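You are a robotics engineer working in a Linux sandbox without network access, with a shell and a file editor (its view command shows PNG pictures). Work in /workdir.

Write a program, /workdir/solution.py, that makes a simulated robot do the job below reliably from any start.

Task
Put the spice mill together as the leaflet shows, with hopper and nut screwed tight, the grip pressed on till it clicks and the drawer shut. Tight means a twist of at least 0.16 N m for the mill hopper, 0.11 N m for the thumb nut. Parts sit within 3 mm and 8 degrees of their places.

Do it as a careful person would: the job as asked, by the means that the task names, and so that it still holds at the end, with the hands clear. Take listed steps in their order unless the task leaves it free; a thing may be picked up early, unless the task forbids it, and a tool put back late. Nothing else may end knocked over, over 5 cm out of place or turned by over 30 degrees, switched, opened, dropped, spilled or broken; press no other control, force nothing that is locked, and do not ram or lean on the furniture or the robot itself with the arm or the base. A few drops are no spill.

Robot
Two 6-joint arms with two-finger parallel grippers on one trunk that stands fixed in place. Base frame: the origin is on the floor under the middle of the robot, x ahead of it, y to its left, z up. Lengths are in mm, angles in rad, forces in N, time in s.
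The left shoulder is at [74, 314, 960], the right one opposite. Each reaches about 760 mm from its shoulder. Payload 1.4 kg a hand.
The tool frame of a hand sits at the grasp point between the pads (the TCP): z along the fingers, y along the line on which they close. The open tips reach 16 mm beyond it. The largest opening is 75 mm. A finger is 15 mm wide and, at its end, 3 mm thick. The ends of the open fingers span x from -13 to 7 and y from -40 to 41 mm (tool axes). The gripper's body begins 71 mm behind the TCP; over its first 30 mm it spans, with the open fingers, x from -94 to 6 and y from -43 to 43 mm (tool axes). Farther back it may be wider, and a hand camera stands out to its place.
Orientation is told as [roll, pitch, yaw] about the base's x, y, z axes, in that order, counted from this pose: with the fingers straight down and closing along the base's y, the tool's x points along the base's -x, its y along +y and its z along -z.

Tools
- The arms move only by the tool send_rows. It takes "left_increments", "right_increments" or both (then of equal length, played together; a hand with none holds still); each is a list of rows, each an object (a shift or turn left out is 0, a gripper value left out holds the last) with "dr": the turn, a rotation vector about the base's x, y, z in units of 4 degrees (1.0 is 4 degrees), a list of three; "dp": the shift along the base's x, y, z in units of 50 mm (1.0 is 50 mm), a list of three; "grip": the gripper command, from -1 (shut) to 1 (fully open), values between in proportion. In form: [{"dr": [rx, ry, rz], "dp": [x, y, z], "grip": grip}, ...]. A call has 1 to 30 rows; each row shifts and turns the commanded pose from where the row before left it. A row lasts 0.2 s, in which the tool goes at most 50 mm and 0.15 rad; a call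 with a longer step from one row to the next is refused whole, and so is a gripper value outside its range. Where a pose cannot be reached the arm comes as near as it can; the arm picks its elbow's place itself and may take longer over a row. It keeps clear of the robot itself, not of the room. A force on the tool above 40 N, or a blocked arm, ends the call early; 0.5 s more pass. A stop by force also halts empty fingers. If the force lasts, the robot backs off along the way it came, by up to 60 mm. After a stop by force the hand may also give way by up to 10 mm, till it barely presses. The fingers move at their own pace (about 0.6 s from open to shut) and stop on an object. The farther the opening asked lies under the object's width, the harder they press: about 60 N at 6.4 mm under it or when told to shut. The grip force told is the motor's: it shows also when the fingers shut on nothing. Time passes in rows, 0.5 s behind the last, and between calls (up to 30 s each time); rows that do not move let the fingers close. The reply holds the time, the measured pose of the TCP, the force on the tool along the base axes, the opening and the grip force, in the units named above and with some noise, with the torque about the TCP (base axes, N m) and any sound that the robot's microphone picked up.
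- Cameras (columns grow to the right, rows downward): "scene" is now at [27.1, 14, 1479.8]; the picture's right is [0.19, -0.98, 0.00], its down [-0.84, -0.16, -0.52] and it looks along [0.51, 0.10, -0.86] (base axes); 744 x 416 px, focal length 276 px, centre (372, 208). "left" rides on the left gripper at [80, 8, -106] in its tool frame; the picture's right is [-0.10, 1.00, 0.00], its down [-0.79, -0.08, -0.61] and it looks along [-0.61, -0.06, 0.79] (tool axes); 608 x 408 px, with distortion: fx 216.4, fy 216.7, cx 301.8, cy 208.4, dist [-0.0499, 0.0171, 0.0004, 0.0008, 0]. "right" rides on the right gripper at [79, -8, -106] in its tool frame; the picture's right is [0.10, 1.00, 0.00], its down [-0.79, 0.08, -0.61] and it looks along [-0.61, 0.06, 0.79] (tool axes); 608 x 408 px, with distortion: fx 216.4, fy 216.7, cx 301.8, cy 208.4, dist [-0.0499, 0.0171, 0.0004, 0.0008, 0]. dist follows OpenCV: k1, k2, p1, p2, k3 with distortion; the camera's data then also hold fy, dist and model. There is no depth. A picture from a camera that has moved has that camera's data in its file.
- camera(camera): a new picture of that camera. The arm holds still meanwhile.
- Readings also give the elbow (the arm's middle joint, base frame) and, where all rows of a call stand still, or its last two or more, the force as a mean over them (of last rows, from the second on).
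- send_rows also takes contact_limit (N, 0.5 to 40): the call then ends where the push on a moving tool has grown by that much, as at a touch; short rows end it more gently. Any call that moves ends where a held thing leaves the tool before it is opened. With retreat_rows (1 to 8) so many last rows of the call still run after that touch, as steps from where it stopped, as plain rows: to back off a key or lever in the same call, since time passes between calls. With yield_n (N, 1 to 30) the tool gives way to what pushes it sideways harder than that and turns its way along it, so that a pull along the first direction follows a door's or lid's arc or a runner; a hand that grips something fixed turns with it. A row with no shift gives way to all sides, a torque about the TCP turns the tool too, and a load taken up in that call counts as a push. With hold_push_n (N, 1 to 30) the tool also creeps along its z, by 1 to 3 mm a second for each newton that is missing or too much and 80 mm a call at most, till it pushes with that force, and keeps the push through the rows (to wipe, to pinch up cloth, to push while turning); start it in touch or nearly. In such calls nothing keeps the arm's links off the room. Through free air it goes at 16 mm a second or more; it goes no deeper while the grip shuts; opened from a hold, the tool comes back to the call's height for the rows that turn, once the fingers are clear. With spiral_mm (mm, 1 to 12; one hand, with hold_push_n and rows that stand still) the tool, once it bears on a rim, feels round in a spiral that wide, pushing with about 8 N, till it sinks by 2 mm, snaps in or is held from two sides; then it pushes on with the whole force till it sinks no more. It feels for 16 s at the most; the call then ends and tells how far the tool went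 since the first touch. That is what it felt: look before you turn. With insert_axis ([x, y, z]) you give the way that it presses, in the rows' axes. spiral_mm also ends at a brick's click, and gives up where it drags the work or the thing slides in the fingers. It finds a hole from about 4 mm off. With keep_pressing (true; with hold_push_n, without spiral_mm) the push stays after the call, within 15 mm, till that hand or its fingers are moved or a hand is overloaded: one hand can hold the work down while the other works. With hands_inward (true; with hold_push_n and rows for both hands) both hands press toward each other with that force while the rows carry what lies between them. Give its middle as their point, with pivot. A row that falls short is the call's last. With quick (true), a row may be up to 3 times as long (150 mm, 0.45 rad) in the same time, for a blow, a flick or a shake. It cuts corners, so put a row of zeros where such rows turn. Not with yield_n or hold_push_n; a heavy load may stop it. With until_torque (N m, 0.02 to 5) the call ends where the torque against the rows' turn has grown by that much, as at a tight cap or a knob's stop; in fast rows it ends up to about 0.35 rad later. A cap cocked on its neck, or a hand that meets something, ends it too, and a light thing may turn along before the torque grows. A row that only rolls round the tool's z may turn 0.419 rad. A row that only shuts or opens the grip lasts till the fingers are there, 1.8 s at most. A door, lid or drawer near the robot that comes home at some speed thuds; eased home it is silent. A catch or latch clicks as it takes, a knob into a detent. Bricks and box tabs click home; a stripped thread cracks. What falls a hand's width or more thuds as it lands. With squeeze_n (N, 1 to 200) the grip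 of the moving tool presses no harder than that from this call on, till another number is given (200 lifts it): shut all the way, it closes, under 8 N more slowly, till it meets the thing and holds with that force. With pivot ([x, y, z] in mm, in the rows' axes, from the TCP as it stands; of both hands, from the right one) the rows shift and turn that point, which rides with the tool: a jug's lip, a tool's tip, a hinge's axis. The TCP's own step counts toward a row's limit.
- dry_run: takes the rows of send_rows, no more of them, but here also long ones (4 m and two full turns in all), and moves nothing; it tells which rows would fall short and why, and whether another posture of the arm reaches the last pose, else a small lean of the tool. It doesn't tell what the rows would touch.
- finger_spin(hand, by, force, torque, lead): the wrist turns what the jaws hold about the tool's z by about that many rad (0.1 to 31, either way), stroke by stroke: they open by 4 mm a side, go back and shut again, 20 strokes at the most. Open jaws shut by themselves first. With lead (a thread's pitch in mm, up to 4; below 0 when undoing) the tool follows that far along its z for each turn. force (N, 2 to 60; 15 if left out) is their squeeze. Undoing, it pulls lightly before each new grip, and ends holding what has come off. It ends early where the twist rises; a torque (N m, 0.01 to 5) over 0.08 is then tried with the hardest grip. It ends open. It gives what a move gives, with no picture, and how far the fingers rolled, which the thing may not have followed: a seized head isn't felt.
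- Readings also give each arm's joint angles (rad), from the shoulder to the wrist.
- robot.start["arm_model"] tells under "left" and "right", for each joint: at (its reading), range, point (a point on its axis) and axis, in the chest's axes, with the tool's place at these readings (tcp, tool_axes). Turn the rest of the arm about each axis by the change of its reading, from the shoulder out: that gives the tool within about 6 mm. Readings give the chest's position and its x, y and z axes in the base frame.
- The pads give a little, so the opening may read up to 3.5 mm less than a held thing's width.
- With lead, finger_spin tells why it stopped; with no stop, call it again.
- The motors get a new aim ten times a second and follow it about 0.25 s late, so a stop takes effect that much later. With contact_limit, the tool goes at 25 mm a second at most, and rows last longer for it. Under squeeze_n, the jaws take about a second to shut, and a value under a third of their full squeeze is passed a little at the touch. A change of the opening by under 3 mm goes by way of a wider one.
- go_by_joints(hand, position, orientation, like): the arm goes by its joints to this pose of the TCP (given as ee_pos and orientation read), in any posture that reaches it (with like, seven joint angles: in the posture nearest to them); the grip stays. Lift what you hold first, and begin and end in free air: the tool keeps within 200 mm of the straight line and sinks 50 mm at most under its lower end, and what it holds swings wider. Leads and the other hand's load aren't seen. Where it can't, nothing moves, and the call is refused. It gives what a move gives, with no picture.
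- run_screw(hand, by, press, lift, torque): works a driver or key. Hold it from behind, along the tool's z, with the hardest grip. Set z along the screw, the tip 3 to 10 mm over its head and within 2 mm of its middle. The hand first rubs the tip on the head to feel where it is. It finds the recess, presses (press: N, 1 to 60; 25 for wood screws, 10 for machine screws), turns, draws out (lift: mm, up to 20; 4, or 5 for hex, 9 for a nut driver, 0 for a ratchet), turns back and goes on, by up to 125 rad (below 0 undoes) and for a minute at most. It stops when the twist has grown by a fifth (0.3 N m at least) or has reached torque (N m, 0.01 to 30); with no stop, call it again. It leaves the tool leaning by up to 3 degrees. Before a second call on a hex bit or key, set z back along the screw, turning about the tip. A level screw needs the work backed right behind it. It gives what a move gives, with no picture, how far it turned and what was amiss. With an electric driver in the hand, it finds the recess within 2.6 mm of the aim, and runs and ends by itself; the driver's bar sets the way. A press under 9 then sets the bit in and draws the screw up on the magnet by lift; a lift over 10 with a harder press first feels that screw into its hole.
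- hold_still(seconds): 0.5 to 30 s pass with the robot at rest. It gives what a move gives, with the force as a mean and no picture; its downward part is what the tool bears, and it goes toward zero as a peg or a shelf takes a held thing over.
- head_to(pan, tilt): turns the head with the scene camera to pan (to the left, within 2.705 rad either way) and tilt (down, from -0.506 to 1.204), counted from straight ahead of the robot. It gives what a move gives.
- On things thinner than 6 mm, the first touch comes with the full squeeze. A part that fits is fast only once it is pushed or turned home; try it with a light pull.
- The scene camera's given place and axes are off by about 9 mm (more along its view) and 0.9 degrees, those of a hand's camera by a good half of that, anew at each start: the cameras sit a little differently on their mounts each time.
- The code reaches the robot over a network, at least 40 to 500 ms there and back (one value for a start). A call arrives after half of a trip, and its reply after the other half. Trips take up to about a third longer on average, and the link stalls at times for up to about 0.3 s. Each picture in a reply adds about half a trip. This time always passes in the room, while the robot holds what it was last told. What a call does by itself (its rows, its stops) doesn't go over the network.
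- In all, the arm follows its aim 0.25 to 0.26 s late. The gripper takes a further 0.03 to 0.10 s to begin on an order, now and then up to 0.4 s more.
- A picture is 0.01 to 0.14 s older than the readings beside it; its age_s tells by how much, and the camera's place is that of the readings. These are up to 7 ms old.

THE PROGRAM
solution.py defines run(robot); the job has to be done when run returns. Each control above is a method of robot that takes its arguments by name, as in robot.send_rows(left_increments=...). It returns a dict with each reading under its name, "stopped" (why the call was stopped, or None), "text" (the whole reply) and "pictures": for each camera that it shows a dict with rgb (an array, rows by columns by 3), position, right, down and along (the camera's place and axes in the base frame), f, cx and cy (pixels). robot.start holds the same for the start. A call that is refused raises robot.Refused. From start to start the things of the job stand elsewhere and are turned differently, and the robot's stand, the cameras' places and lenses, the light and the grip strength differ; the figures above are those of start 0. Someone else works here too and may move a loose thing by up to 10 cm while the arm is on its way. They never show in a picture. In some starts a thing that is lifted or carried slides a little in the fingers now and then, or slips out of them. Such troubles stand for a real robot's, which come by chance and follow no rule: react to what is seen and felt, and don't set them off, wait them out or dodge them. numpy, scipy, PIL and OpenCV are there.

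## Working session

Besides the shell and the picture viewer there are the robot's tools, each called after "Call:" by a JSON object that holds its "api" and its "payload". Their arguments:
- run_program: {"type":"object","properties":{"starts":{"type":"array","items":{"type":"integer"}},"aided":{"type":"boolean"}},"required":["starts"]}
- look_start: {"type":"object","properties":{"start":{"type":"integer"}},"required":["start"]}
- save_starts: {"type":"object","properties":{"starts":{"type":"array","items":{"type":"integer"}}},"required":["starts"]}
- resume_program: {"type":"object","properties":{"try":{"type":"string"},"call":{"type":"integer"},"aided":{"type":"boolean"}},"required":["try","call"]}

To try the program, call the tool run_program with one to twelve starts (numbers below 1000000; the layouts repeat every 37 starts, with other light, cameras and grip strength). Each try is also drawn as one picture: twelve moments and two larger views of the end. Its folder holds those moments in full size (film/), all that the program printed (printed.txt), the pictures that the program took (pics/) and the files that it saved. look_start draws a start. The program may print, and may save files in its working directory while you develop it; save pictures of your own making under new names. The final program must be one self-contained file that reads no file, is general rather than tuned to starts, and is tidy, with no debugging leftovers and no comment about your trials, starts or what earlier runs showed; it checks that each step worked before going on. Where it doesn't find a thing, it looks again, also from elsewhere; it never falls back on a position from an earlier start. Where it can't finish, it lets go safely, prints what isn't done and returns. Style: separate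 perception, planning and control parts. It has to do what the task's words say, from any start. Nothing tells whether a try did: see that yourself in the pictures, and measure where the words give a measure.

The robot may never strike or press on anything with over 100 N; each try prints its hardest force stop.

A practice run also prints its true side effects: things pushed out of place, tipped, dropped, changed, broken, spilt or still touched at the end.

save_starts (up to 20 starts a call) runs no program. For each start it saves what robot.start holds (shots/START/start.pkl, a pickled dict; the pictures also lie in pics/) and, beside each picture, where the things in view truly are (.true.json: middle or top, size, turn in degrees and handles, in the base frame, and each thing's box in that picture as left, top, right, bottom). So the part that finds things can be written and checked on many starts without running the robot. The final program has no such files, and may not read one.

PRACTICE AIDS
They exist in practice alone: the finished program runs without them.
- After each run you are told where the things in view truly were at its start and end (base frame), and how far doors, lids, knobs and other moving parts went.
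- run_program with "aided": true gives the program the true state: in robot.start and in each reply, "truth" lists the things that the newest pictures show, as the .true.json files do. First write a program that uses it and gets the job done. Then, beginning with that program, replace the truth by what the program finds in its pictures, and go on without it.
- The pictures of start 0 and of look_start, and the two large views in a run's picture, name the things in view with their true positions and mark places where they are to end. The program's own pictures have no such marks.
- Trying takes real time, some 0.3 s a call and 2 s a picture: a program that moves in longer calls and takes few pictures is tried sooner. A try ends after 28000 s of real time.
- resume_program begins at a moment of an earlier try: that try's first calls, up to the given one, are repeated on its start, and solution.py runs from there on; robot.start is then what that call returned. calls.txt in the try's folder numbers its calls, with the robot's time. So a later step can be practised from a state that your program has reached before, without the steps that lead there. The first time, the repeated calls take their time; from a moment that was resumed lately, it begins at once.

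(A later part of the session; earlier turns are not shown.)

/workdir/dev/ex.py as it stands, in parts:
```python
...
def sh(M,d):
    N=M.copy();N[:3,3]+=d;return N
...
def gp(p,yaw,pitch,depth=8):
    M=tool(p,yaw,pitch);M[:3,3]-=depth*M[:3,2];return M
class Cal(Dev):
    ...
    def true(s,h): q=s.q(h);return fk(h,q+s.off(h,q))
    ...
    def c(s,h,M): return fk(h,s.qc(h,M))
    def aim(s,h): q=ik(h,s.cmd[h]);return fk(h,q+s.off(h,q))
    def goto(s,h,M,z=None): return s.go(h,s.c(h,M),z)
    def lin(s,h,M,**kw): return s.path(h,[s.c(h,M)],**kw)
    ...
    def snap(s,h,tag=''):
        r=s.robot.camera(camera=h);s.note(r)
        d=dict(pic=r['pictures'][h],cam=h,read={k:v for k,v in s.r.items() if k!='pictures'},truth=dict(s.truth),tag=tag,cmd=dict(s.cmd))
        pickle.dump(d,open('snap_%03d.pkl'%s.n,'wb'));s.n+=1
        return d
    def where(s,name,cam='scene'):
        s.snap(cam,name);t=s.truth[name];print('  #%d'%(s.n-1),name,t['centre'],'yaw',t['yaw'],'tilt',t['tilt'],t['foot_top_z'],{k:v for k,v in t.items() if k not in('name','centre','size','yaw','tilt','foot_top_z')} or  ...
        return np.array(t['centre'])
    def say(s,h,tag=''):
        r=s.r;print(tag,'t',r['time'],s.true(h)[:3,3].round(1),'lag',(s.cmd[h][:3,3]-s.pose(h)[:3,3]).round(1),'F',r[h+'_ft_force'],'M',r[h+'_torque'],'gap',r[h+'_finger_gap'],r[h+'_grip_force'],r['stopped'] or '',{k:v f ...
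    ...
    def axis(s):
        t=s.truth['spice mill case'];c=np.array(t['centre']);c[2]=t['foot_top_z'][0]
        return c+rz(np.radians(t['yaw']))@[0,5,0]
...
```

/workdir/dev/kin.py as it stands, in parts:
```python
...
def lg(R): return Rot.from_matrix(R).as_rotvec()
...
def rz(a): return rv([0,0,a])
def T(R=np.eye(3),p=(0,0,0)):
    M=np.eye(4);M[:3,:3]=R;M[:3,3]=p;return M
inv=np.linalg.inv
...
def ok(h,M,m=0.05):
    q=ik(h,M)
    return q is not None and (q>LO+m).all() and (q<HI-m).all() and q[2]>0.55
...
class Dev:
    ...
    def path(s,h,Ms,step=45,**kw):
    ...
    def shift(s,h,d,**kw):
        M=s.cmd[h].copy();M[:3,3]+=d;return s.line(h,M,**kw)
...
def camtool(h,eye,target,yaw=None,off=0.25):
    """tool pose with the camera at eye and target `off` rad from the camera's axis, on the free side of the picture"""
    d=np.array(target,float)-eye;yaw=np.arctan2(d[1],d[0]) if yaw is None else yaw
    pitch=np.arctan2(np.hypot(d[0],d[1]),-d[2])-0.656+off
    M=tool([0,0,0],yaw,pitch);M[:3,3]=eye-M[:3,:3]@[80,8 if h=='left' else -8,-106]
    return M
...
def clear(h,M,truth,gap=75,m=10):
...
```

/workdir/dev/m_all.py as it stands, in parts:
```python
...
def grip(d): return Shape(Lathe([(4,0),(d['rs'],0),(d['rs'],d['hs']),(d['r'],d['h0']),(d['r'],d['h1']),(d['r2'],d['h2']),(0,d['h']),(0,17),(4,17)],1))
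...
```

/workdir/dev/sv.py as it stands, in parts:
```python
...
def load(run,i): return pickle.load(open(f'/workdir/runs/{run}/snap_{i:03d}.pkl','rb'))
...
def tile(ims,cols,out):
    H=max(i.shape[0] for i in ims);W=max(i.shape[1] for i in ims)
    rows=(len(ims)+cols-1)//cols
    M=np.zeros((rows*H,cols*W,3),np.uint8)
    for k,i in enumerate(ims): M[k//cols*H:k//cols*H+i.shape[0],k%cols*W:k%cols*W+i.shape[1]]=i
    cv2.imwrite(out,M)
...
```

Call:
{"api": "run_program", "payload": {"starts": [13], "aided": true}}

```text
start 13: the program ran to its end; ended at 69 s after 54 calls; force stops 0; side effects: mill drawer is still touched; picture: runs/020_start13/film.png
truly, at the start (base frame, mm): spice mill case middle [469.0, 31.0, 796.0], turned -90.0 degrees; spice drawer middle [333.0, -90.0, 774.0], turned -77.0 degrees; ring burr middle [457.0, 233.0, 764.0], turned -117.0 degrees; burr spindle middle [514.0, 191.0, 814.0], turned -90.0 degrees; hopper cover middle [367.0, 203.0, 762.0], turned -85.0 degrees; thrust collar middle [320.0, 313.0, 757.0], turned 155.0 degrees; mill crank middle [535.0, -211.0, 766.0], turned -113.0 degrees; mill hopper middle [420.0, 314.0, 777.0], turned -167.0 degrees; thumb nut middle [493.0, -129.0, 762.0], turned -92.0 degrees; crank grip middle [404.0, -273.0, 771.0], turned -76.0 degrees; pastry board middle [424.0, 31.0, 753.0], turned -90.0 degrees
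truly, at the end (base frame, mm): spice mill case middle [470.0, 31.0, 796.0], turned -90.0 degrees; spice drawer middle [352.0, 32.0, 812.0], turned -90.0 degrees; ring burr middle [457.0, 233.0, 764.0], turned -117.0 degrees; burr spindle middle [515.0, 191.0, 814.0], turned -90.0 degrees; hopper cover middle [367.0, 203.0, 762.0], turned -85.0 degrees; thrust collar middle [320.0, 313.0, 757.0], turned 155.0 degrees; mill crank middle [535.0, -211.0, 766.0], turned -113.0 degrees; mill hopper middle [420.0, 314.0, 777.0], turned -167.0 degrees; thumb nut middle [493.0, -129.0, 762.0], turned -92.0 degrees; crank grip middle [405.0, -273.0, 771.0], turned -76.0 degrees; pastry board middle [425.0, 31.0, 753.0], turned -90.0 degrees; mill leaflet middle [730.0, 19.0, 873.0], turned -89.0 degrees
  
in t 36.5 [342.9  29.9 794.3] lag [23.6  3.8 -0.2] F [-8.3, -3.4, 4.1] M [0.15, -0.17, 0.08] gap 56.5 39.6  
in t 37.7 [343.5  29.2 794.7] lag [29.   4.5 -0.6] F [-8.9, -3.4, 3.5] M [0.13, -0.16, 0.11] gap 56.5 39.3  
  #6 spice drawer [365.0, 31.0, 787.0] yaw -87.0 tilt 2 [764.0, 810.0] 
in t 39.6 [344.3  28.3 793.9] lag [34.2  5.4  0.1] F [-9.8, -3.9, 4.0] M [0.08, -0.1, 0.13] gap 56.5 39.3  
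in t 40.8 [345.   27.9 793.6] lag [39.4  5.9  0.4] F [-10.4, -2.7, 6.2] M [0.31, -0.18, 0.04] gap 56.5 39.3  
in t 42.0 [345.4  27.4 793.5] lag [45.   6.4  0.5] F [-10.9, -4.1, 6.7] M [0.34, -0.15, 0.09] gap 56.5 38.8  
  #7 spice drawer [366.0, 30.0, 787.0] yaw -85.0 tilt 2 [763.0, 810.0] 
  #8 spice drawer [365.0, 30.0, 783.0] yaw -85.0 tilt 5 [757.0, 810.0] 
push t 50.7 [321.4  27.7 797.6] lag [-28.4   3.3  -0.2] F [-1.2, -0.1, -0.1] M [-0.01, 0.01, -0.02] gap 56.2 19.5  
push t 52.0 [327.5  29.2 800.3] lag [-28.5   1.8  -3. ] F [-0.5, -1.5, 0.2] M [-0.03, -0.01, 0.01] gap 56.2 20.1  
push t 53.1 [334.4  29.1 799.8] lag [-29.4   1.9  -2.5] F [-0.4, -1.2, 1.0] M [-0.01, -0.02, -0.02] gap 56.2 19.5  
  #9 spice drawer [358.0, 30.0, 782.0] yaw -88.0 tilt 8 [752.0, 812.0] 
push t 55.2 [339.8  28.7 799.6] lag [-28.9   2.3  -2.4] F [-1.4, -2.5, -0.3] M [-0.04, 0.01, -0.01] gap 56.2 19.7  
push t 56.3 [342.5  28.9 799. ] lag [-25.6   2.1  -1.8] F [-2.5, -1.1, 0.5] M [0.03, -0.07, -0.07] gap 56.2 19.7  
push t 57.5 [343.3  28.7 799.4] lag [-20.4   2.3  -2.3] F [-4.9, -3.0, 1.9] M [0.12, -0.1, -0.11] gap 56.2 19.5  
  #10 spice drawer [366.0, 30.0, 782.0] yaw -88.0 tilt 8 [751.0, 812.0] 
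push t 59.5 [343.8  28.6 798.8] lag [-14.9   2.4  -1.7] F [-6.3, -3.2, 2.5] M [0.25, -0.12, -0.16] gap 56.2 20.0  
push t 60.6 [344.2  28.5 798.6] lag [-9.4  2.6 -1.5] F [-6.2, -2.4, 2.7] M [0.21, -0.11, -0.16] gap 56.2 19.5  
push t 61.9 [345.2  28.1 797.5] lag [-4.4  3.  -0.4] F [-8.1, -3.3, 2.9] M [0.14, -0.12, -0.25] gap 56.2 19.9  
  #11 spice drawer [366.0, 30.0, 780.0] yaw -88.0 tilt 10 [748.0, 812.0] 
push t 63.8 [346.5  27.8 797.3] lag [ 0.3  3.3 -0.3] F [-9.7, -2.9, 5.2] M [0.23, -0.04, -0.26] gap 56.2 19.9  
push t 65.0 [346.9  27.8 797.5] lag [ 5.9  3.4 -0.5] F [-10.3, -1.7, 4.0] M [0.17, -0.04, -0.31] gap 56.2 19.6  
push t 66.2 [347.9  27.7 797. ] lag [10.8  3.5 -0. ] F [-10.4, -2.7, 5.4] M [0.19, -0.01, -0.3] gap 56.2 20.3  
  #12 spice drawer [367.0, 30.0, 780.0] yaw -88.0 tilt 10 [748.0, 813.0] 
  #13 spice drawer [352.0, 32.0, 812.0] yaw -90.0 tilt 14 [776.0, 848.0]
```

```bash
cd /workdir; grep -v settle runs/020_start13/printed.txt | cut -c1-200; python3 dev/sv.py v/a.png 3 0.8 full 020_start13:1,2,4,7,8,13
```

```text
  #0 spice drawer [333.0, -90.0, 774.0] yaw -77.0 tilt 0 [752.0, 796.0] 
gripped t 17.1 [308.8 -96.  783. ] lag [1.6 2.1 2.5] F [0.4, 0.1, -0.5] M [-0.01, 0.04, 0.0] gap 56.5 39.3  
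  #1 spice drawer [331.0, -93.0, 820.0] yaw -77.0 tilt 1 [797.0, 843.0] 
  #2 spice drawer [356.0, 31.0, 796.0] yaw -90.0 tilt 0 [773.0, 818.0] 
dn t 24.7 [330.2  32.1 801.8] lag [0.5 1.6 0.5] F [-0.3, 0.0, -0.3] M [0.0, 0.03, 0.02] gap 56.5 39.3  
dn t 25.9 [329.8  32.4 799.2] lag [ 0.9  1.2 -0.9] F [0.7, 0.8, -0.4] M [-0.05, 0.02, 0.01] gap 56.5 39.4  
dn t 27.1 [329.9  33.  795.5] lag [ 0.8  0.6 -1.2] F [0.3, -0.4, -0.1] M [0.01, 0.02, 0.01] gap 56.5 39.2  
  #3 spice drawer [355.0, 32.0, 786.0] yaw -90.0 tilt 0 [764.0, 809.0] 
in t 29.0 [333.9  33.7 795.4] lag [ 2.7 -0.1 -1.1] F [-1.2, -0.2, 0.0] M [-0.01, 0.03, 0.02] gap 56.5 39.1  
  #4 spice drawer [358.0, 34.0, 786.0] yaw -90.0 tilt 0 [764.0, 809.0] 
in t 31.0 [339.   32.7 794.7] lag [ 3.6  0.8 -0.5] F [0.6, -2.2, -0.8] M [0.0, -0.02, -0.02] gap 56.5 39.0  
in t 32.2 [340.8  32.2 794.5] lag [ 7.8  1.4 -0.3] F [-5.6, -5.1, 1.5] M [0.08, -0.17, 0.02] gap 56.5 38.9  
in t 33.3 [341.7  31.5 795.3] lag [12.9  2.1 -1.1] F [-5.5, -2.1, 0.7] M [0.14, -0.2, 0.02] gap 56.5 39.1  
  #5 spice drawer [364.0, 33.0, 786.0] yaw -89.0 tilt 1 [764.0, 809.0] 
in t 35.2 [342.   30.8 794.7] lag [18.5  2.8 -0.6] F [-6.6, -2.5, 3.0] M [0.11, -0.13, 0.05] gap 56.5 39.1  
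in t 36.5 [342.9  29.9 794.3] lag [23.6  3.8 -0.2] F [-8.3, -3.4, 4.1] M [0.15, -0.17, 0.08] gap 56.5 39.6  
in t 37.7 [343.5  29.2 794.7] lag [29.   4.5 -0.6] F [-8.9, -3.4, 3.5] M [0.13, -0.16, 0.11] gap 56.5 39.3  
  #6 spice drawer [365.0, 31.0, 787.0] yaw -87.0 tilt 2 [764.0, 810.0] 
in t 39.6 [344.3  28.3 793.9] lag [34.2  5.4  0.1] F [-9.8, -3.9, 4.0] M [0.08, -0.1, 0.13] gap 56.5 39.3  
in t 40.8 [345.   27.9 793.6] lag [39.4  5.9  0.4] F [-10.4, -2.7, 6.2] M [0.31, -0.18, 0.04] gap 56.5 39.3  
in t 42.0 [345.4  27.4 793.5] lag [45.   6.4  0.5] F [-10.9, -4.1, 6.7] M [0.34, -0.15, 0.09] gap 56.5 38.8  
  #7 spice drawer [366.0, 30.0, 787.0] yaw -85.0 tilt 2 [763.0, 810.0] 
  #8 spice drawer [365.0, 30.0, 783.0] yaw -85.0 tilt 5 [757.0, 810.0] 
push t 50.7 [321.4  27.7 797.6] lag [-28.4   3.3  -0.2] F [-1.2, -0.1, -0.1] M [-0.01, 0.01, -0.02] gap 56.2 19.5  
push t 52.0 [327.5  29.2 800.3] lag [-28.5   1.8  -3. ] F [-0.5, -1.5, 0.2] M [-0.03, -0.01, 0.01] gap 56.2 20.1  
push t 53.1 [334.4  29.1 799.8] lag [-29.4   1.9  -2.5] F [-0.4, -1.2, 1.0] M [-0.01, -0.02, -0.02] gap 56.2 19.5  
  #9 spice drawer [358.0, 30.0, 782.0] yaw -88.0 tilt 8 [752.0, 812.0] 
push t 55.2 [339.8  28.7 799.6] lag [-28.9   2.3  -2.4] F [-1.4, -2.5, -0.3] M [-0.04, 0.01, -0.01] gap 56.2 19.7  
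push t 56.3 [342.5  28.9 799. ] lag [-25.6   2.1  -1.8] F [-2.5, -1.1, 0.5] M [0.03, -0.07, -0.07] gap 56.2 19.7  
push t 57.5 [343.3  28.7 799.4] lag [-20.4   2.3  -2.3] F [-4.9, -3.0, 1.9] M [0.12, -0.1, -0.11] gap 56.2 19.5  
  #10 spice drawer [366.0, 30.0, 782.0] yaw -88.0 tilt 8 [751.0, 812.0] 
push t 59.5 [343.8  28.6 798.8] lag [-14.9   2.4  -1.7] F [-6.3, -3.2, 2.5] M [0.25, -0.12, -0.16] gap 56.2 20.0  
push t 60.6 [344.2  28.5 798.6] lag [-9.4  2.6 -1.5] F [-6.2, -2.4, 2.7] M [0.21, -0.11, -0.16] gap 56.2 19.5  
push t 61.9 [345.2  28.1 797.5] lag [-4.4  3.  -0.4] F [-8.1, -3.3, 2.9] M [0.14, -0.12, -0.25] gap 56.2 19.9  
  #11 spice drawer [366.0, 30.0, 780.0] yaw -88.0 tilt 10 [748.0, 812.0] 
push t 63.8 [346.5  27.8 797.3] lag [ 0.3  3.3 -0.3] F [-9.7, -2.9, 5.2] M [0.23, -0.04, -0.26] gap 56.2 19.9  
push t 65.0 [346.9  27.8 797.5] lag [ 5.9  3.4 -0.5] F [-10.3, -1.7, 4.0] M [0.17, -0.04, -0.31] gap 56.2 19.6  
push t 66.2 [347.9  27.7 797. ] lag [10.8  3.5 -0. ] F [-10.4, -2.7, 5.4] M [0.19, -0.01, -0.3] gap 56.2 20.3  
  #12 spice drawer [367.0, 30.0, 780.0] yaw -88.0 tilt 10 [748.0, 813.0] 
  #13 spice drawer [352.0, 32.0, 812.0] yaw -90.0 tilt 14 [776.0, 848.0] 
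```

View /workdir/v/a.png

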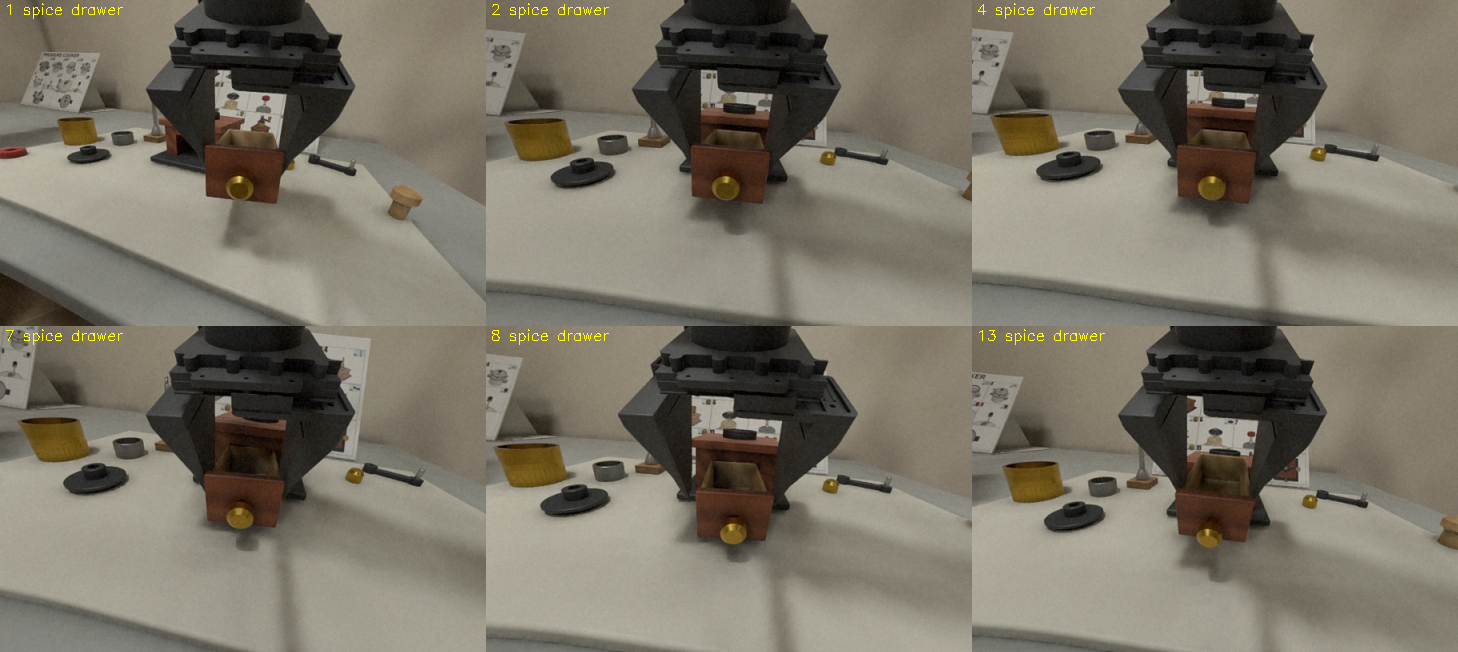

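```bash
cd /workdir; grep -E " 32.2 s" runs/020_start13/calls.txt
cat > solution.py <<'EOF'
import sys; sys.path.insert(0,'/workdir/dev')
from ex import *
def run(robot):
    D=Cal(robot,13);h='right';P=0.55;A=D.axis();M=sh(D.aim(h),[0,0,-1])
    for y in(2,4,2,0,-2,-4,-6,-8,-4):
        D.lin(h,sh(M,[0,y,0]));D.say(h,'y%d'%y)
        if D.true(h)[0,3]>M[0,3]-5: break
    D.where('spice drawer',h)
    for k in range(7):
        D.shift(h,[6.,0,0]);D.say(h,'in')
        if k%3==0: D.where('spice drawer',h)
    D.grip(h,72);D.shift(h,[-55,0,10.]);c=D.where('spice drawer',h);D.grip(h,0,squeeze_n=20)
    M=gp(np.r_[c[0]-58.5-10,A[1],752+35],0,0.7,14);D.lin(h,M)
    for k in range(12):
        D.shift(h,[6.,0,0]);D.say(h,'push')
        if k%3==2: D.where('spice drawer',h)
    D.shift(h,[-60,0,30.]);D.where('spice drawer',h)
EOF
```

```text
21 32.2 s send_rows
```

Call:
{"api": "resume_program", "payload": {"try": "020_start13", "call": 21, "aided": true}}

```text
start 13: the program ran to its end; ended at 82 s after 43 calls; force stops 0; side effects: mill drawer is still touched; picture: runs/021_start13/film.png
truly, at the start (base frame, mm): spice mill case middle [469.0, 31.0, 796.0], turned -90.0 degrees; spice drawer middle [333.0, -90.0, 774.0], turned -77.0 degrees; ring burr middle [457.0, 233.0, 764.0], turned -117.0 degrees; burr spindle middle [514.0, 191.0, 814.0], turned -90.0 degrees; hopper cover middle [367.0, 203.0, 762.0], turned -85.0 degrees; thrust collar middle [320.0, 313.0, 757.0], turned 155.0 degrees; mill crank middle [535.0, -211.0, 766.0], turned -113.0 degrees; mill hopper middle [420.0, 314.0, 777.0], turned -167.0 degrees; thumb nut middle [493.0, -129.0, 762.0], turned -92.0 degrees; crank grip middle [404.0, -273.0, 771.0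], turned -76.0 degrees; pastry board middle [424.0, 31.0, 753.0], turned -90.0 degrees
truly, at the end (base frame, mm): spice mill case middle [470.0, 31.0, 796.0], turned -90.0 degrees; spice drawer middle [354.0, 28.0, 811.0], turned -89.0 degrees; ring burr middle [457.0, 233.0, 764.0], turned -117.0 degrees; burr spindle middle [515.0, 191.0, 814.0], turned -90.0 degrees; hopper cover middle [367.0, 203.0, 762.0], turned -85.0 degrees; thrust collar middle [320.0, 313.0, 757.0], turned 155.0 degrees; mill crank middle [535.0, -211.0, 766.0], turned -113.0 degrees; mill hopper middle [420.0, 314.0, 777.0], turned -167.0 degrees; thumb nut middle [493.0, -129.0, 762.0], turned -92.0 degrees; crank grip middle [405.0, -273.0, 771.0], turned -76.0 degrees; pastry board middle [425.0, 31.0, 753.0], turned -90.0 degrees; mill leaflet middle [730.0, 19.0, 873.0], turned -89.0 degrees
 M [0.13, -0.18, 0.06] gap 56.5 39.1  
in t 48.4 [343.2  29.2 794. ] lag [23.4  0.4 -1. ] F [-9.0, -3.7, 5.0] M [0.18, -0.19, 0.06] gap 56.5 39.3  
in t 49.6 [343.8  28.5 793.7] lag [28.7  1.2 -0.7] F [-9.1, -2.5, 5.3] M [0.15, -0.21, 0.07] gap 56.5 38.9  
  #2 spice drawer [366.0, 31.0, 786.0] yaw -87.0 tilt 1 [764.0, 809.0] 
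in t 51.5 [344.7  27.6 793.5] lag [33.8  2.1 -0.5] F [-9.7, -2.4, 7.0] M [0.17, -0.2, 0.1] gap 56.5 38.7  
in t 52.8 [345.4  26.8 792.8] lag [39.1  2.9  0.2] F [-11.4, -3.0, 6.0] M [0.2, -0.19, 0.13] gap 56.5 39.5  
in t 54.0 [345.6  26.4 792.4] lag [44.9  3.4  0.5] F [-13.0, -3.2, 7.4] M [0.25, -0.19, 0.15] gap 56.5 39.1  
  #3 spice drawer [366.0, 30.0, 786.0] yaw -85.0 tilt 2 [762.0, 810.0] 
  #4 spice drawer [366.0, 28.0, 783.0] yaw -84.0 tilt 4 [757.0, 810.0] 
push t 62.8 [321.1  26.8 795.7] lag [-27.    4.2   1.7] F [-0.9, -0.1, -0.1] M [0.0, -0.02, 0.0] gap 57.6 17.7  
push t 64.0 [328.1  27.2 799.1] lag [-28.    3.8  -1.8] F [-0.7, -1.5, 0.5] M [0.03, -0.01, 0.0] gap 57.6 17.2  
push t 65.2 [334.   27.2 799.9] lag [-28.    3.8  -2.6] F [-0.8, -1.2, 0.6] M [-0.03, 0.01, -0.04] gap 57.6 17.4  
  #5 spice drawer [363.0, 29.0, 786.0] yaw -87.0 tilt 8 [756.0, 817.0] 
push t 67.2 [336.   27.4 798.2] lag [-24.    3.6  -1. ] F [-1.7, -0.5, -0.8] M [0.03, 0.01, 0.03] gap 57.6 17.6  
push t 68.5 [336.7  27.2 798. ] lag [-18.7   3.8  -0.8] F [-3.5, -2.1, -0.4] M [0.02, -0.01, -0.06] gap 57.6 16.8  
push t 69.7 [337.   26.9 796.6] lag [-13.1   4.1   0.6] F [-4.0, -0.4, 0.3] M [0.01, -0.1, -0.02] gap 57.6 16.6  
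  #6 spice drawer [364.0, 30.0, 782.0] yaw -86.0 tilt 7 [753.0, 812.0] 
push t 71.6 [337.6  27.2 796.2] lag [-7.7  3.9  1. ] F [-5.6, -1.2, 0.4] M [0.09, -0.07, -0.05] gap 57.6 17.1  
push t 72.8 [338.1  26.4 794.7] lag [-2.2  4.7  2.4] F [-6.8, -2.0, 1.9] M [0.14, -0.08, 0.08] gap 57.6 16.3  
push t 74.0 [338.8  25.5 792.7] lag [3.  5.6 4.4] F [-6.6, -1.6, 3.2] M [0.08, -0.01, 0.09] gap 57.6 16.5  
  #7 spice drawer [365.0, 29.0, 781.0] yaw -84.0 tilt 10 [749.0, 813.0] 
push t 76.0 [339.2  25.6 792.7] lag [8.6 5.6 4.4] F [-9.5, -2.7, 2.9] M [0.16, 0.0, 0.0] gap 57.2 16.3  
push t 77.3 [339.9  25.4 792.5] lag [13.9  5.8  4.5] F [-9.8, -1.4, 3.7] M [0.11, 0.0, 0.01] gap 57.2 16.5  
push t 78.6 [341.2  25.4 792.3] lag [18.6  5.8  4.7] F [-6.2, 1.3, 2.8] M [0.05, 0.15, 0.01] gap 57.2 20.0  
  #8 spice drawer [365.0, 29.0, 781.0] yaw -84.0 tilt 10 [748.0, 813.0] 
  #9 spice drawer [354.0, 28.0, 811.0] yaw -89.0 tilt 5 [785.0, 838.0]
```

```bash
cd /workdir; head -22 runs/021_start13/printed.txt | cut -c1-200
```

```text
resumed 0.3605551275463587
y2 t 33.4 [340.8  32.6 794.9] lag [ 7.8  3.  -1.7] F [-5.0, -3.8, 2.6] M [0.09, -0.17, 0.0] gap 56.5 39.3  
y4 t 34.6 [340.8  32.9 795. ] lag [ 7.8  4.7 -1.9] F [-4.5, -3.9, 2.2] M [0.05, -0.15, 0.02] gap 56.5 39.5  
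y2 t 35.8 [340.9  32.8 794.8] lag [ 7.7  2.8 -1.7] F [-3.2, -0.4, 3.4] M [0.05, -0.15, 0.01] gap 56.5 39.2  
y0 t 37.0 [340.8  32.6 794.8] lag [ 7.8  1.  -1.6] F [-1.8, 1.1, 1.8] M [-0.01, -0.06, 0.01] gap 56.5 39.3  
y-2 t 38.3 [340.8  32.4 794.4] lag [ 7.9 -0.8 -1.3] F [-3.0, 0.7, 1.9] M [0.07, -0.14, 0.03] gap 56.5 39.6  
y-4 t 39.5 [341.1  31.9 794.2] lag [ 7.6 -2.3 -1.1] F [-2.1, 0.2, 1.9] M [0.09, -0.14, 0.08] gap 56.5 39.7  
y-6 t 40.8 [341.2  31.4 794.1] lag [ 7.4 -3.9 -1. ] F [-2.0, 1.3, 3.1] M [0.06, -0.12, 0.0] gap 56.5 39.0  
y-8 t 42.0 [341.3  30.6 793.8] lag [ 7.3 -5.1 -0.7] F [-1.9, 2.2, 3.2] M [-0.11, -0.09, 0.06] gap 56.5 39.0  
y-4 t 43.3 [341.   30.9 793.8] lag [ 7.6 -1.4 -0.7] F [-3.4, -1.4, 1.9] M [-0.04, -0.02, 0.07] gap 56.5 39.4  
  #0 spice drawer [364.0, 32.0, 786.0] yaw -89.0 tilt 1 [763.0, 808.0] 
in t 45.3 [341.7  30.4 794. ] lag [12.9 -0.8 -0.9] F [-5.9, -2.8, 3.2] M [0.14, -0.17, 0.04] gap 56.5 38.9  
  #1 spice drawer [365.0, 32.0, 786.0] yaw -88.0 tilt 0 [763.0, 808.0] 
in t 47.2 [342.4  29.7 794.1] lag [18.2 -0.1 -1. ] F [-7.1, -1.7, 3.9] M [0.13, -0.18, 0.06] gap 56.5 39.1  
in t 48.4 [343.2  29.2 794. ] lag [23.4  0.4 -1. ] F [-9.0, -3.7, 5.0] M [0.18, -0.19, 0.06] gap 56.5 39.3  
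in t 49.6 [343.8  28.5 793.7] lag [28.7  1.2 -0.7] F [-9.1, -2.5, 5.3] M [0.15, -0.21, 0.07] gap 56.5 38.9  
  #2 spice drawer [366.0, 31.0, 786.0] yaw -87.0 tilt 1 [764.0, 809.0] 
in t 51.5 [344.7  27.6 793.5] lag [33.8  2.1 -0.5] F [-9.7, -2.4, 7.0] M [0.17, -0.2, 0.1] gap 56.5 38.7  
in t 52.8 [345.4  26.8 792.8] lag [39.1  2.9  0.2] F [-11.4, -3.0, 6.0] M [0.2, -0.19, 0.13] gap 56.5 39.5  
in t 54.0 [345.6  26.4 792.4] lag [44.9  3.4  0.5] F [-13.0, -3.2, 7.4] M [0.25, -0.19, 0.15] gap 56.5 39.1  
  #3 spice drawer [366.0, 30.0, 786.0] yaw -85.0 tilt 2 [762.0, 810.0] 
  #4 spice drawer [366.0, 28.0, 783.0] yaw -84.0 tilt 4 [757.0, 810.0] 
```

```bash
cd /workdir; cat > solution.py <<'EOF'
import sys; sys.path.insert(0,'/workdir/dev')
from ex import *
def run(robot):
    D=Cal(robot,13);h='left';A=D.axis();t=A+[-55,28,35]
    for eye in ([400,150,830],[360,120,830],[410,130,880],[380,110,860]):
        M=camtool(h,np.array(eye,float),t,off=0.55)
        print(ok(h,M),clear(h,M,D.truth),M[:3,3])
        if ok(h,M) and clear(h,M,D.truth,m=3): D.goto(h,M,z=980);D.snap(h)
EOF
```

```text
(no output)
```

Call:
{"api": "resume_program", "payload": {"try": "021_start13", "call": 30, "aided": true}}

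```text
start 13: the program ran to its end; ended at 44 s after 0 calls; force stops 0; side effects: mill drawer is still touched; picture: runs/022_start13/film.png
truly, at the start (base frame, mm): spice mill case middle [469.0, 31.0, 796.0], turned -90.0 degrees; spice drawer middle [333.0, -90.0, 774.0], turned -77.0 degrees; ring burr middle [457.0, 233.0, 764.0], turned -117.0 degrees; burr spindle middle [514.0, 191.0, 814.0], turned -90.0 degrees; hopper cover middle [367.0, 203.0, 762.0], turned -85.0 degrees; thrust collar middle [320.0, 313.0, 757.0], turned 155.0 degrees; mill crank middle [535.0, -211.0, 766.0], turned -113.0 degrees; mill hopper middle [420.0, 314.0, 777.0], turned -167.0 degrees; thumb nut middle [493.0, -129.0, 762.0], turned -92.0 degrees; crank grip middle [404.0, -273.0, 771.0], turned -76.0 degrees; pastry board middle [424.0, 31.0, 753.0], turned -90.0 degrees
truly, at the end (base frame, mm): spice mill case middle [469.0, 31.0, 796.0], turned -90.0 degrees; spice drawer middle [364.0, 32.0, 786.0], turned -89.0 degrees; ring burr middle [457.0, 233.0, 764.0], turned -117.0 degrees; burr spindle middle [514.0, 191.0, 814.0], turned -90.0 degrees; hopper cover middle [367.0, 203.0, 762.0], turned -85.0 degrees; thrust collar middle [320.0, 313.0, 757.0], turned 155.0 degrees; mill crank middle [535.0, -211.0, 766.0], turned -113.0 degrees; mill hopper middle [420.0, 314.0, 777.0], turned -167.0 degrees; thumb nut middle [493.0, -129.0, 762.0], turned -92.0 degrees; pastry board middle [424.0, 31.0, 753.0], turned -90.0 degrees; mill leaflet middle [730.0, 19.0, 873.0], turned -89.0 degrees
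resumed 0.22360679774996625
True False [419.16  19.11 844.22]
True False [446.34  19.23 839.49]
True False [417.61   6.37 831.43]
True False [450.5    4.64 819.63]
```

```bash
cd /workdir; ls runs/022_start13; python3 dev/sv.py v/a.png 2 2.5 130,0,340,190 022_start13:0,1,2,3 || python3 dev/sv.py v/a.png 2 2.5 130,0,340,190 022_start13:0,1 || python3 dev/sv.py v/a.png 2 2.5 130,0,340,190 022_start13:0
```

```text
calls.txt
film
film.png
printed.txt
solution.pyTraceback (most recent call last):
  File "/workdir/dev/sv.py", line 23, in <module>
    d=load(run,i);im=d['pic']['rgb'][:,:,::-1]
  File "/workdir/dev/sv.py", line 3, in load
    def load(run,i): return pickle.load(open(f'/workdir/runs/{run}/snap_{i:03d}.pkl','rb'))
                                        ~~~~^^^^^^^^^^^^^^^^^^^^^^^^^^^^^^^^^^^^^^^^^^^^^^
FileNotFoundError: [Errno 2] No such file or directory: '/workdir/runs/022_start13/snap_000.pkl'
Traceback (most recent call last):
  File "/workdir/dev/sv.py", line 23, in <module>
    d=load(run,i);im=d['pic']['rgb'][:,:,::-1]
  File "/workdir/dev/sv.py", line 3, in load
    def load(run,i): return pickle.load(open(f'/workdir/runs/{run}/snap_{i:03d}.pkl','rb'))
                                        ~~~~^^^^^^^^^^^^^^^^^^^^^^^^^^^^^^^^^^^^^^^^^^^^^^
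FileNotFoundError: [Errno 2] No such file or directory: '/workdir/runs/022_start13/snap_000.pkl'
Traceback (most recent call last):
  File "/workdir/dev/sv.py", line 23, in <module>
    d=load(run,i);im=d['pic']['rgb'][:,:,::-1]
  File "/workdir/dev/sv.py", line 3, in load
    def load(run,i): return pickle.load(open(f'/workdir/runs/{run}/snap_{i:03d}.pkl','rb'))
                                        ~~~~^^^^^^^^^^^^^^^^^^^^^^^^^^^^^^^^^^^^^^^^^^^^^^
FileNotFoundError: [Errno 2] No such file or directory: '/workdir/runs/022_start13/snap_000.pkl'
```

View /workdir/v/a.png

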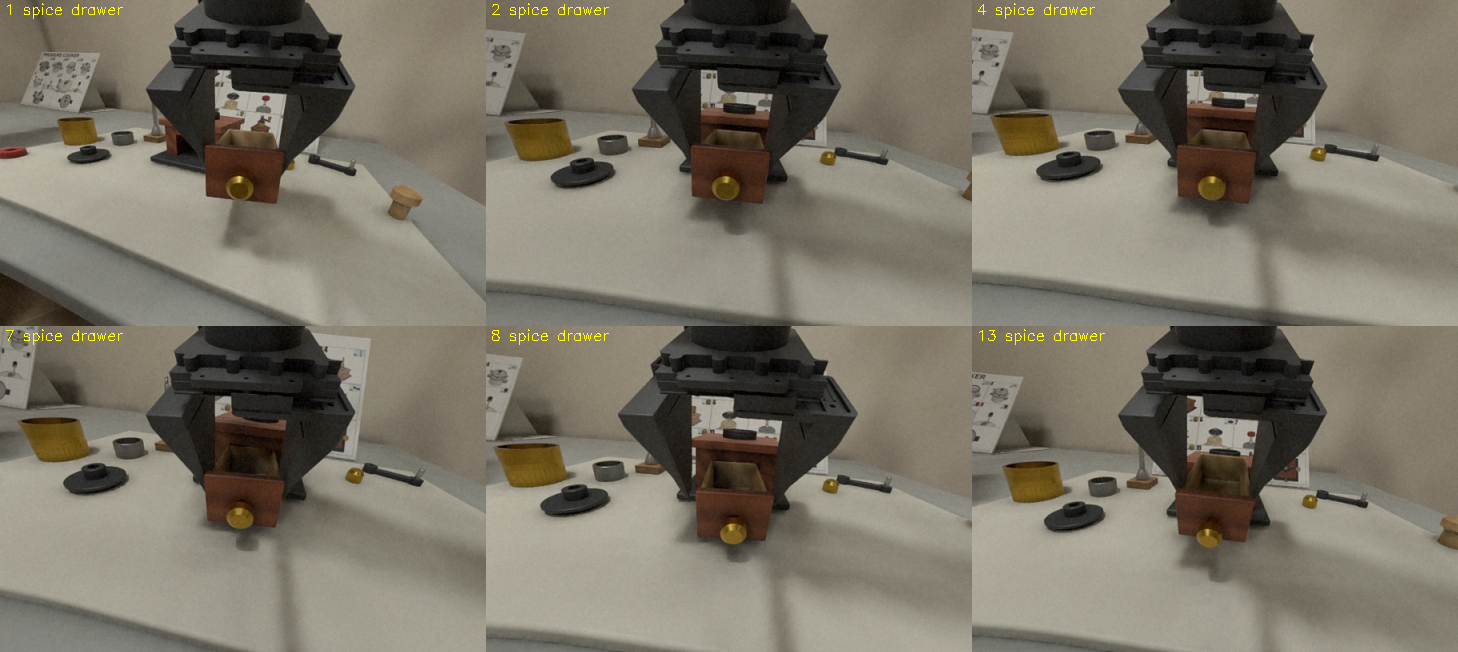

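```bash
cd /workdir; cat > solution.py <<'EOF'
import sys; sys.path.insert(0,'/workdir/dev')
from ex import *
def run(robot):
    D=Cal(robot,13);h='left';A=D.axis();t=A+[-55,28,35]
    for eye,off in (([390,220,850],0.4),([340,190,850],0.45),([395,190,900],0.6),([360,170,880],0.65)):
        M=camtool(h,np.array(eye,float),t,off=off)
        print(ok(h,M),clear(h,M,D.truth),M[:3,3])
        if ok(h,M) and clear(h,M,D.truth,m=3): D.goto(h,M,z=980);D.snap(h)
EOF
```

```text
(no output)
```

Call:
{"api": "resume_program", "payload": {"try": "021_start13", "call": 30, "aided": true}}

```text
start 13: the program ran to its end; ended at 53 s after 4 calls; force stops 0; side effects: mill drawer is still touched; picture: runs/023_start13/film.png
truly, at the start (base frame, mm): spice mill case middle [469.0, 31.0, 796.0], turned -90.0 degrees; spice drawer middle [333.0, -90.0, 774.0], turned -77.0 degrees; ring burr middle [457.0, 233.0, 764.0], turned -117.0 degrees; burr spindle middle [514.0, 191.0, 814.0], turned -90.0 degrees; hopper cover middle [367.0, 203.0, 762.0], turned -85.0 degrees; thrust collar middle [320.0, 313.0, 757.0], turned 155.0 degrees; mill crank middle [535.0, -211.0, 766.0], turned -113.0 degrees; mill hopper middle [420.0, 314.0, 777.0], turned -167.0 degrees; thumb nut middle [493.0, -129.0, 762.0], turned -92.0 degrees; crank grip middle [404.0, -273.0, 771.0], turned -76.0 degrees; pastry board middle [424.0, 31.0, 753.0], turned -90.0 degrees
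truly, at the end (base frame, mm): spice mill case middle [469.0, 31.0, 796.0], turned -90.0 degrees; spice drawer middle [364.0, 32.0, 786.0], turned -89.0 degrees; ring burr middle [457.0, 233.0, 764.0], turned -117.0 degrees; burr spindle middle [514.0, 191.0, 814.0], turned -90.0 degrees; hopper cover middle [367.0, 203.0, 762.0], turned -85.0 degrees; thrust collar middle [320.0, 313.0, 757.0], turned 155.0 degrees; mill crank middle [535.0, -211.0, 766.0], turned -113.0 degrees; mill hopper middle [420.0, 314.0, 777.0], turned -167.0 degrees; thumb nut middle [493.0, -129.0, 762.0], turned -92.0 degrees; crank grip middle [405.0, -273.0, 771.0], turned -76.0 degrees; pastry board middle [424.0, 31.0, 753.0], turned -90.0 degrees; mill leaflet middle [730.0, 19.0, 873.0], turned -89.0 degrees
resumed 0.22360679774996625
True False [405.66  87.92 853.04]
True False [401.64  72.29 856.62]
True True [410.91  58.77 885.01]
True True [415.27  48.98 880.47]
```

```bash
cd /workdir; n=$(ls runs/023_start13 | grep -c snap); python3 dev/sv.py v/b.png 2 3.5 200,20,200,140 023_start13:0-$((n-1))
```

```text
(no output)
```

View /workdir/v/b.png

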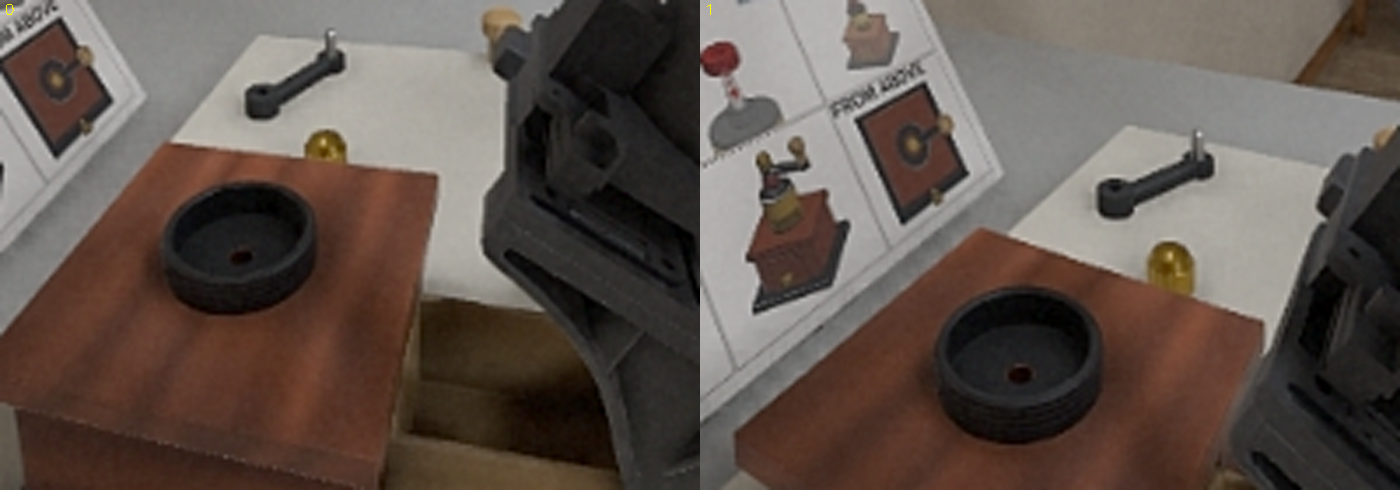

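```bash
cd /workdir; python3 - <<'EOF'
import sys; sys.path.insert(0,'dev')
from sv import *
ims=[]
for i,(x,y) in ((0,(225,0)),(1,(200,0))):
    im=load('023_start13',i)['pic']['rgb'][y:y+90,x:x+130,::-1][::-1,::-1]
    ims.append(cv2.resize((255*(im/255.)**0.5).astype(np.uint8),None,fx=5.5,fy=5.5,interpolation=cv2.INTER_CUBIC))
im=load('023_start13',0)['pic']['rgb'][:,:,::-1][::-1,::-1];ims.append((255*(im/255.)**0.6).astype(np.uint8))
im=load('023_start13',1)['pic']['rgb'][:,:,::-1][::-1,::-1];ims.append((255*(im/255.)**0.6).astype(np.uint8))
tile(ims,2,'v/b.png')
EOF
```

```text
(no output)
```

View /workdir/v/b.png

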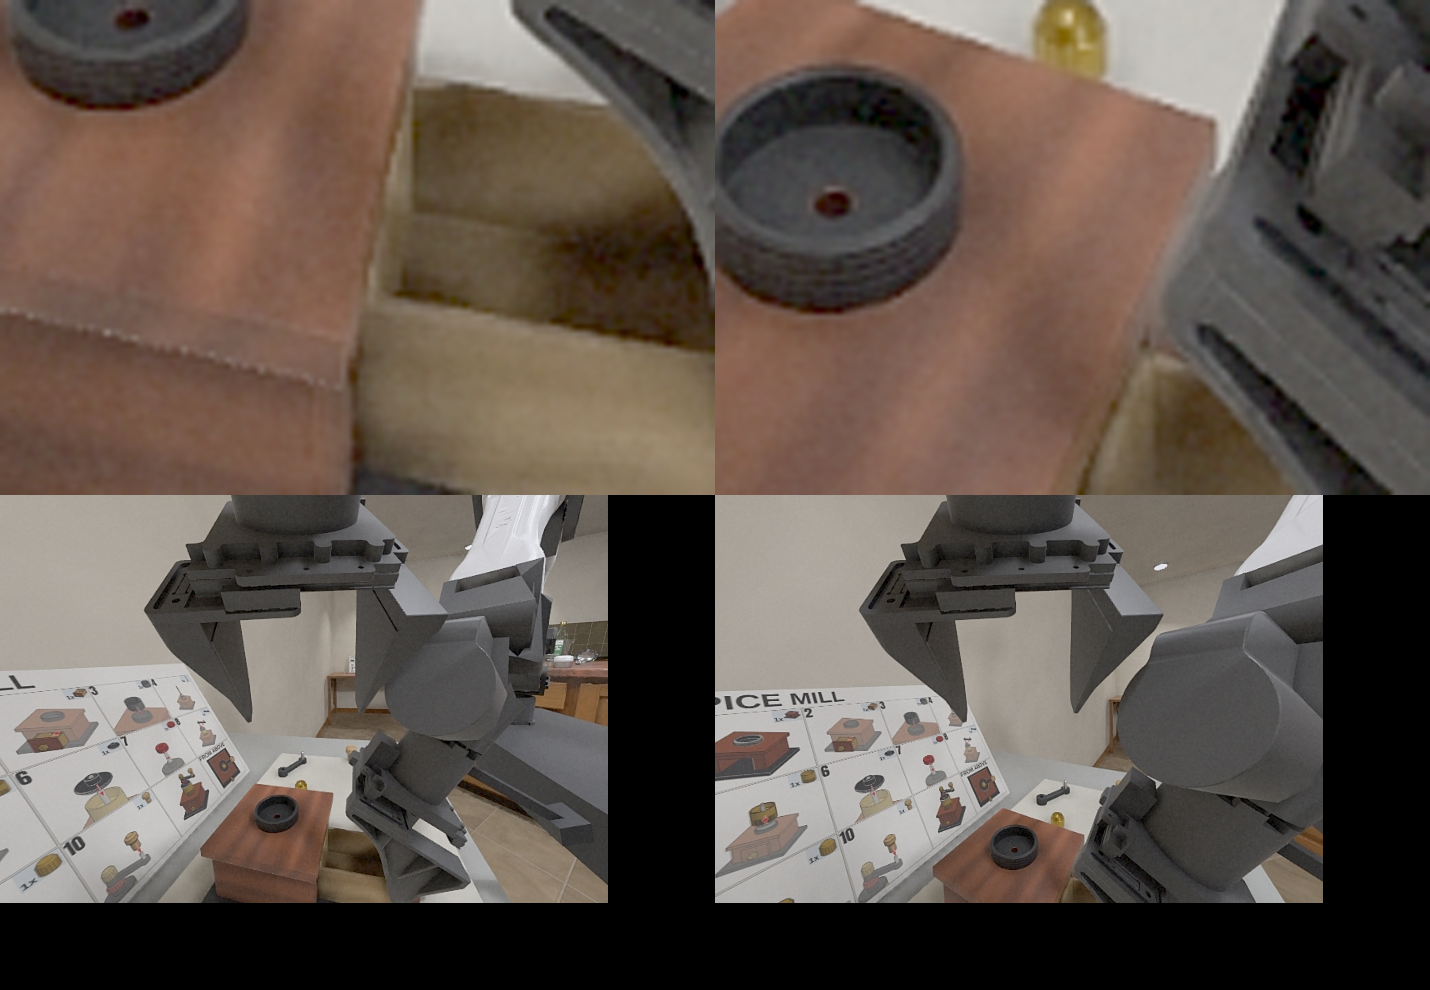

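```bash
cd /workdir; grep -E " 2[4-7]\.[0-9] s" runs/020_start13/calls.txt; cat > solution.py <<'EOF'
import sys; sys.path.insert(0,'/workdir/dev')
from ex import *
def run(robot):
    D=Cal(robot,13);h='right';A=D.axis();c=D.where('spice drawer',h)
    G=inv(T(np.eye(3),np.r_[c[0]+58.5,c[1],c[2]-22]))@D.true(h)
    F=A+[-52,0,12.5]
    def to(x,y,z,a,step=3):
        D.lin(h,T(rz(a),F+[x,y,z])@G,step=step);E=D.true(h)@inv(G);print((x,y,z,a),E[:3,3]-F,np.degrees(lg(E[:3,:3])),D.r[h+'_ft_force'])
    to(-13,4,-1,0.17);to(-1,4,-1,0.17);to(1,-7,-1,0.17);D.where('spice drawer',h);to(4,-6,-1,0.08);to(6,-5,-1,0);to(12,-3,-1,0);D.where('spice drawer',h)
    to(25,0,0,0);to(50,0,0,0);c=D.where('spice drawer',h)
    if c[0]<390: return
    D.grip(h,72);D.shift(h,[-55,0,10.]);c=D.where('spice drawer',h);D.grip(h,0,squeeze_n=20)
    M=gp(np.r_[c[0]-58.5-10,A[1],752+35],0,0.7,14);D.lin(h,M)
    for k in range(12):
        D.shift(h,[6.,0,0]);D.say(h,'push')
        if k%3==2: D.where('spice drawer',h)
    D.shift(h,[-60,0,30.]);D.where('spice drawer',h)
EOF
```

```text
14 24.7 s send_rows
15 25.9 s send_rows
16 27.1 s send_rows
17 27.6 s camera
```

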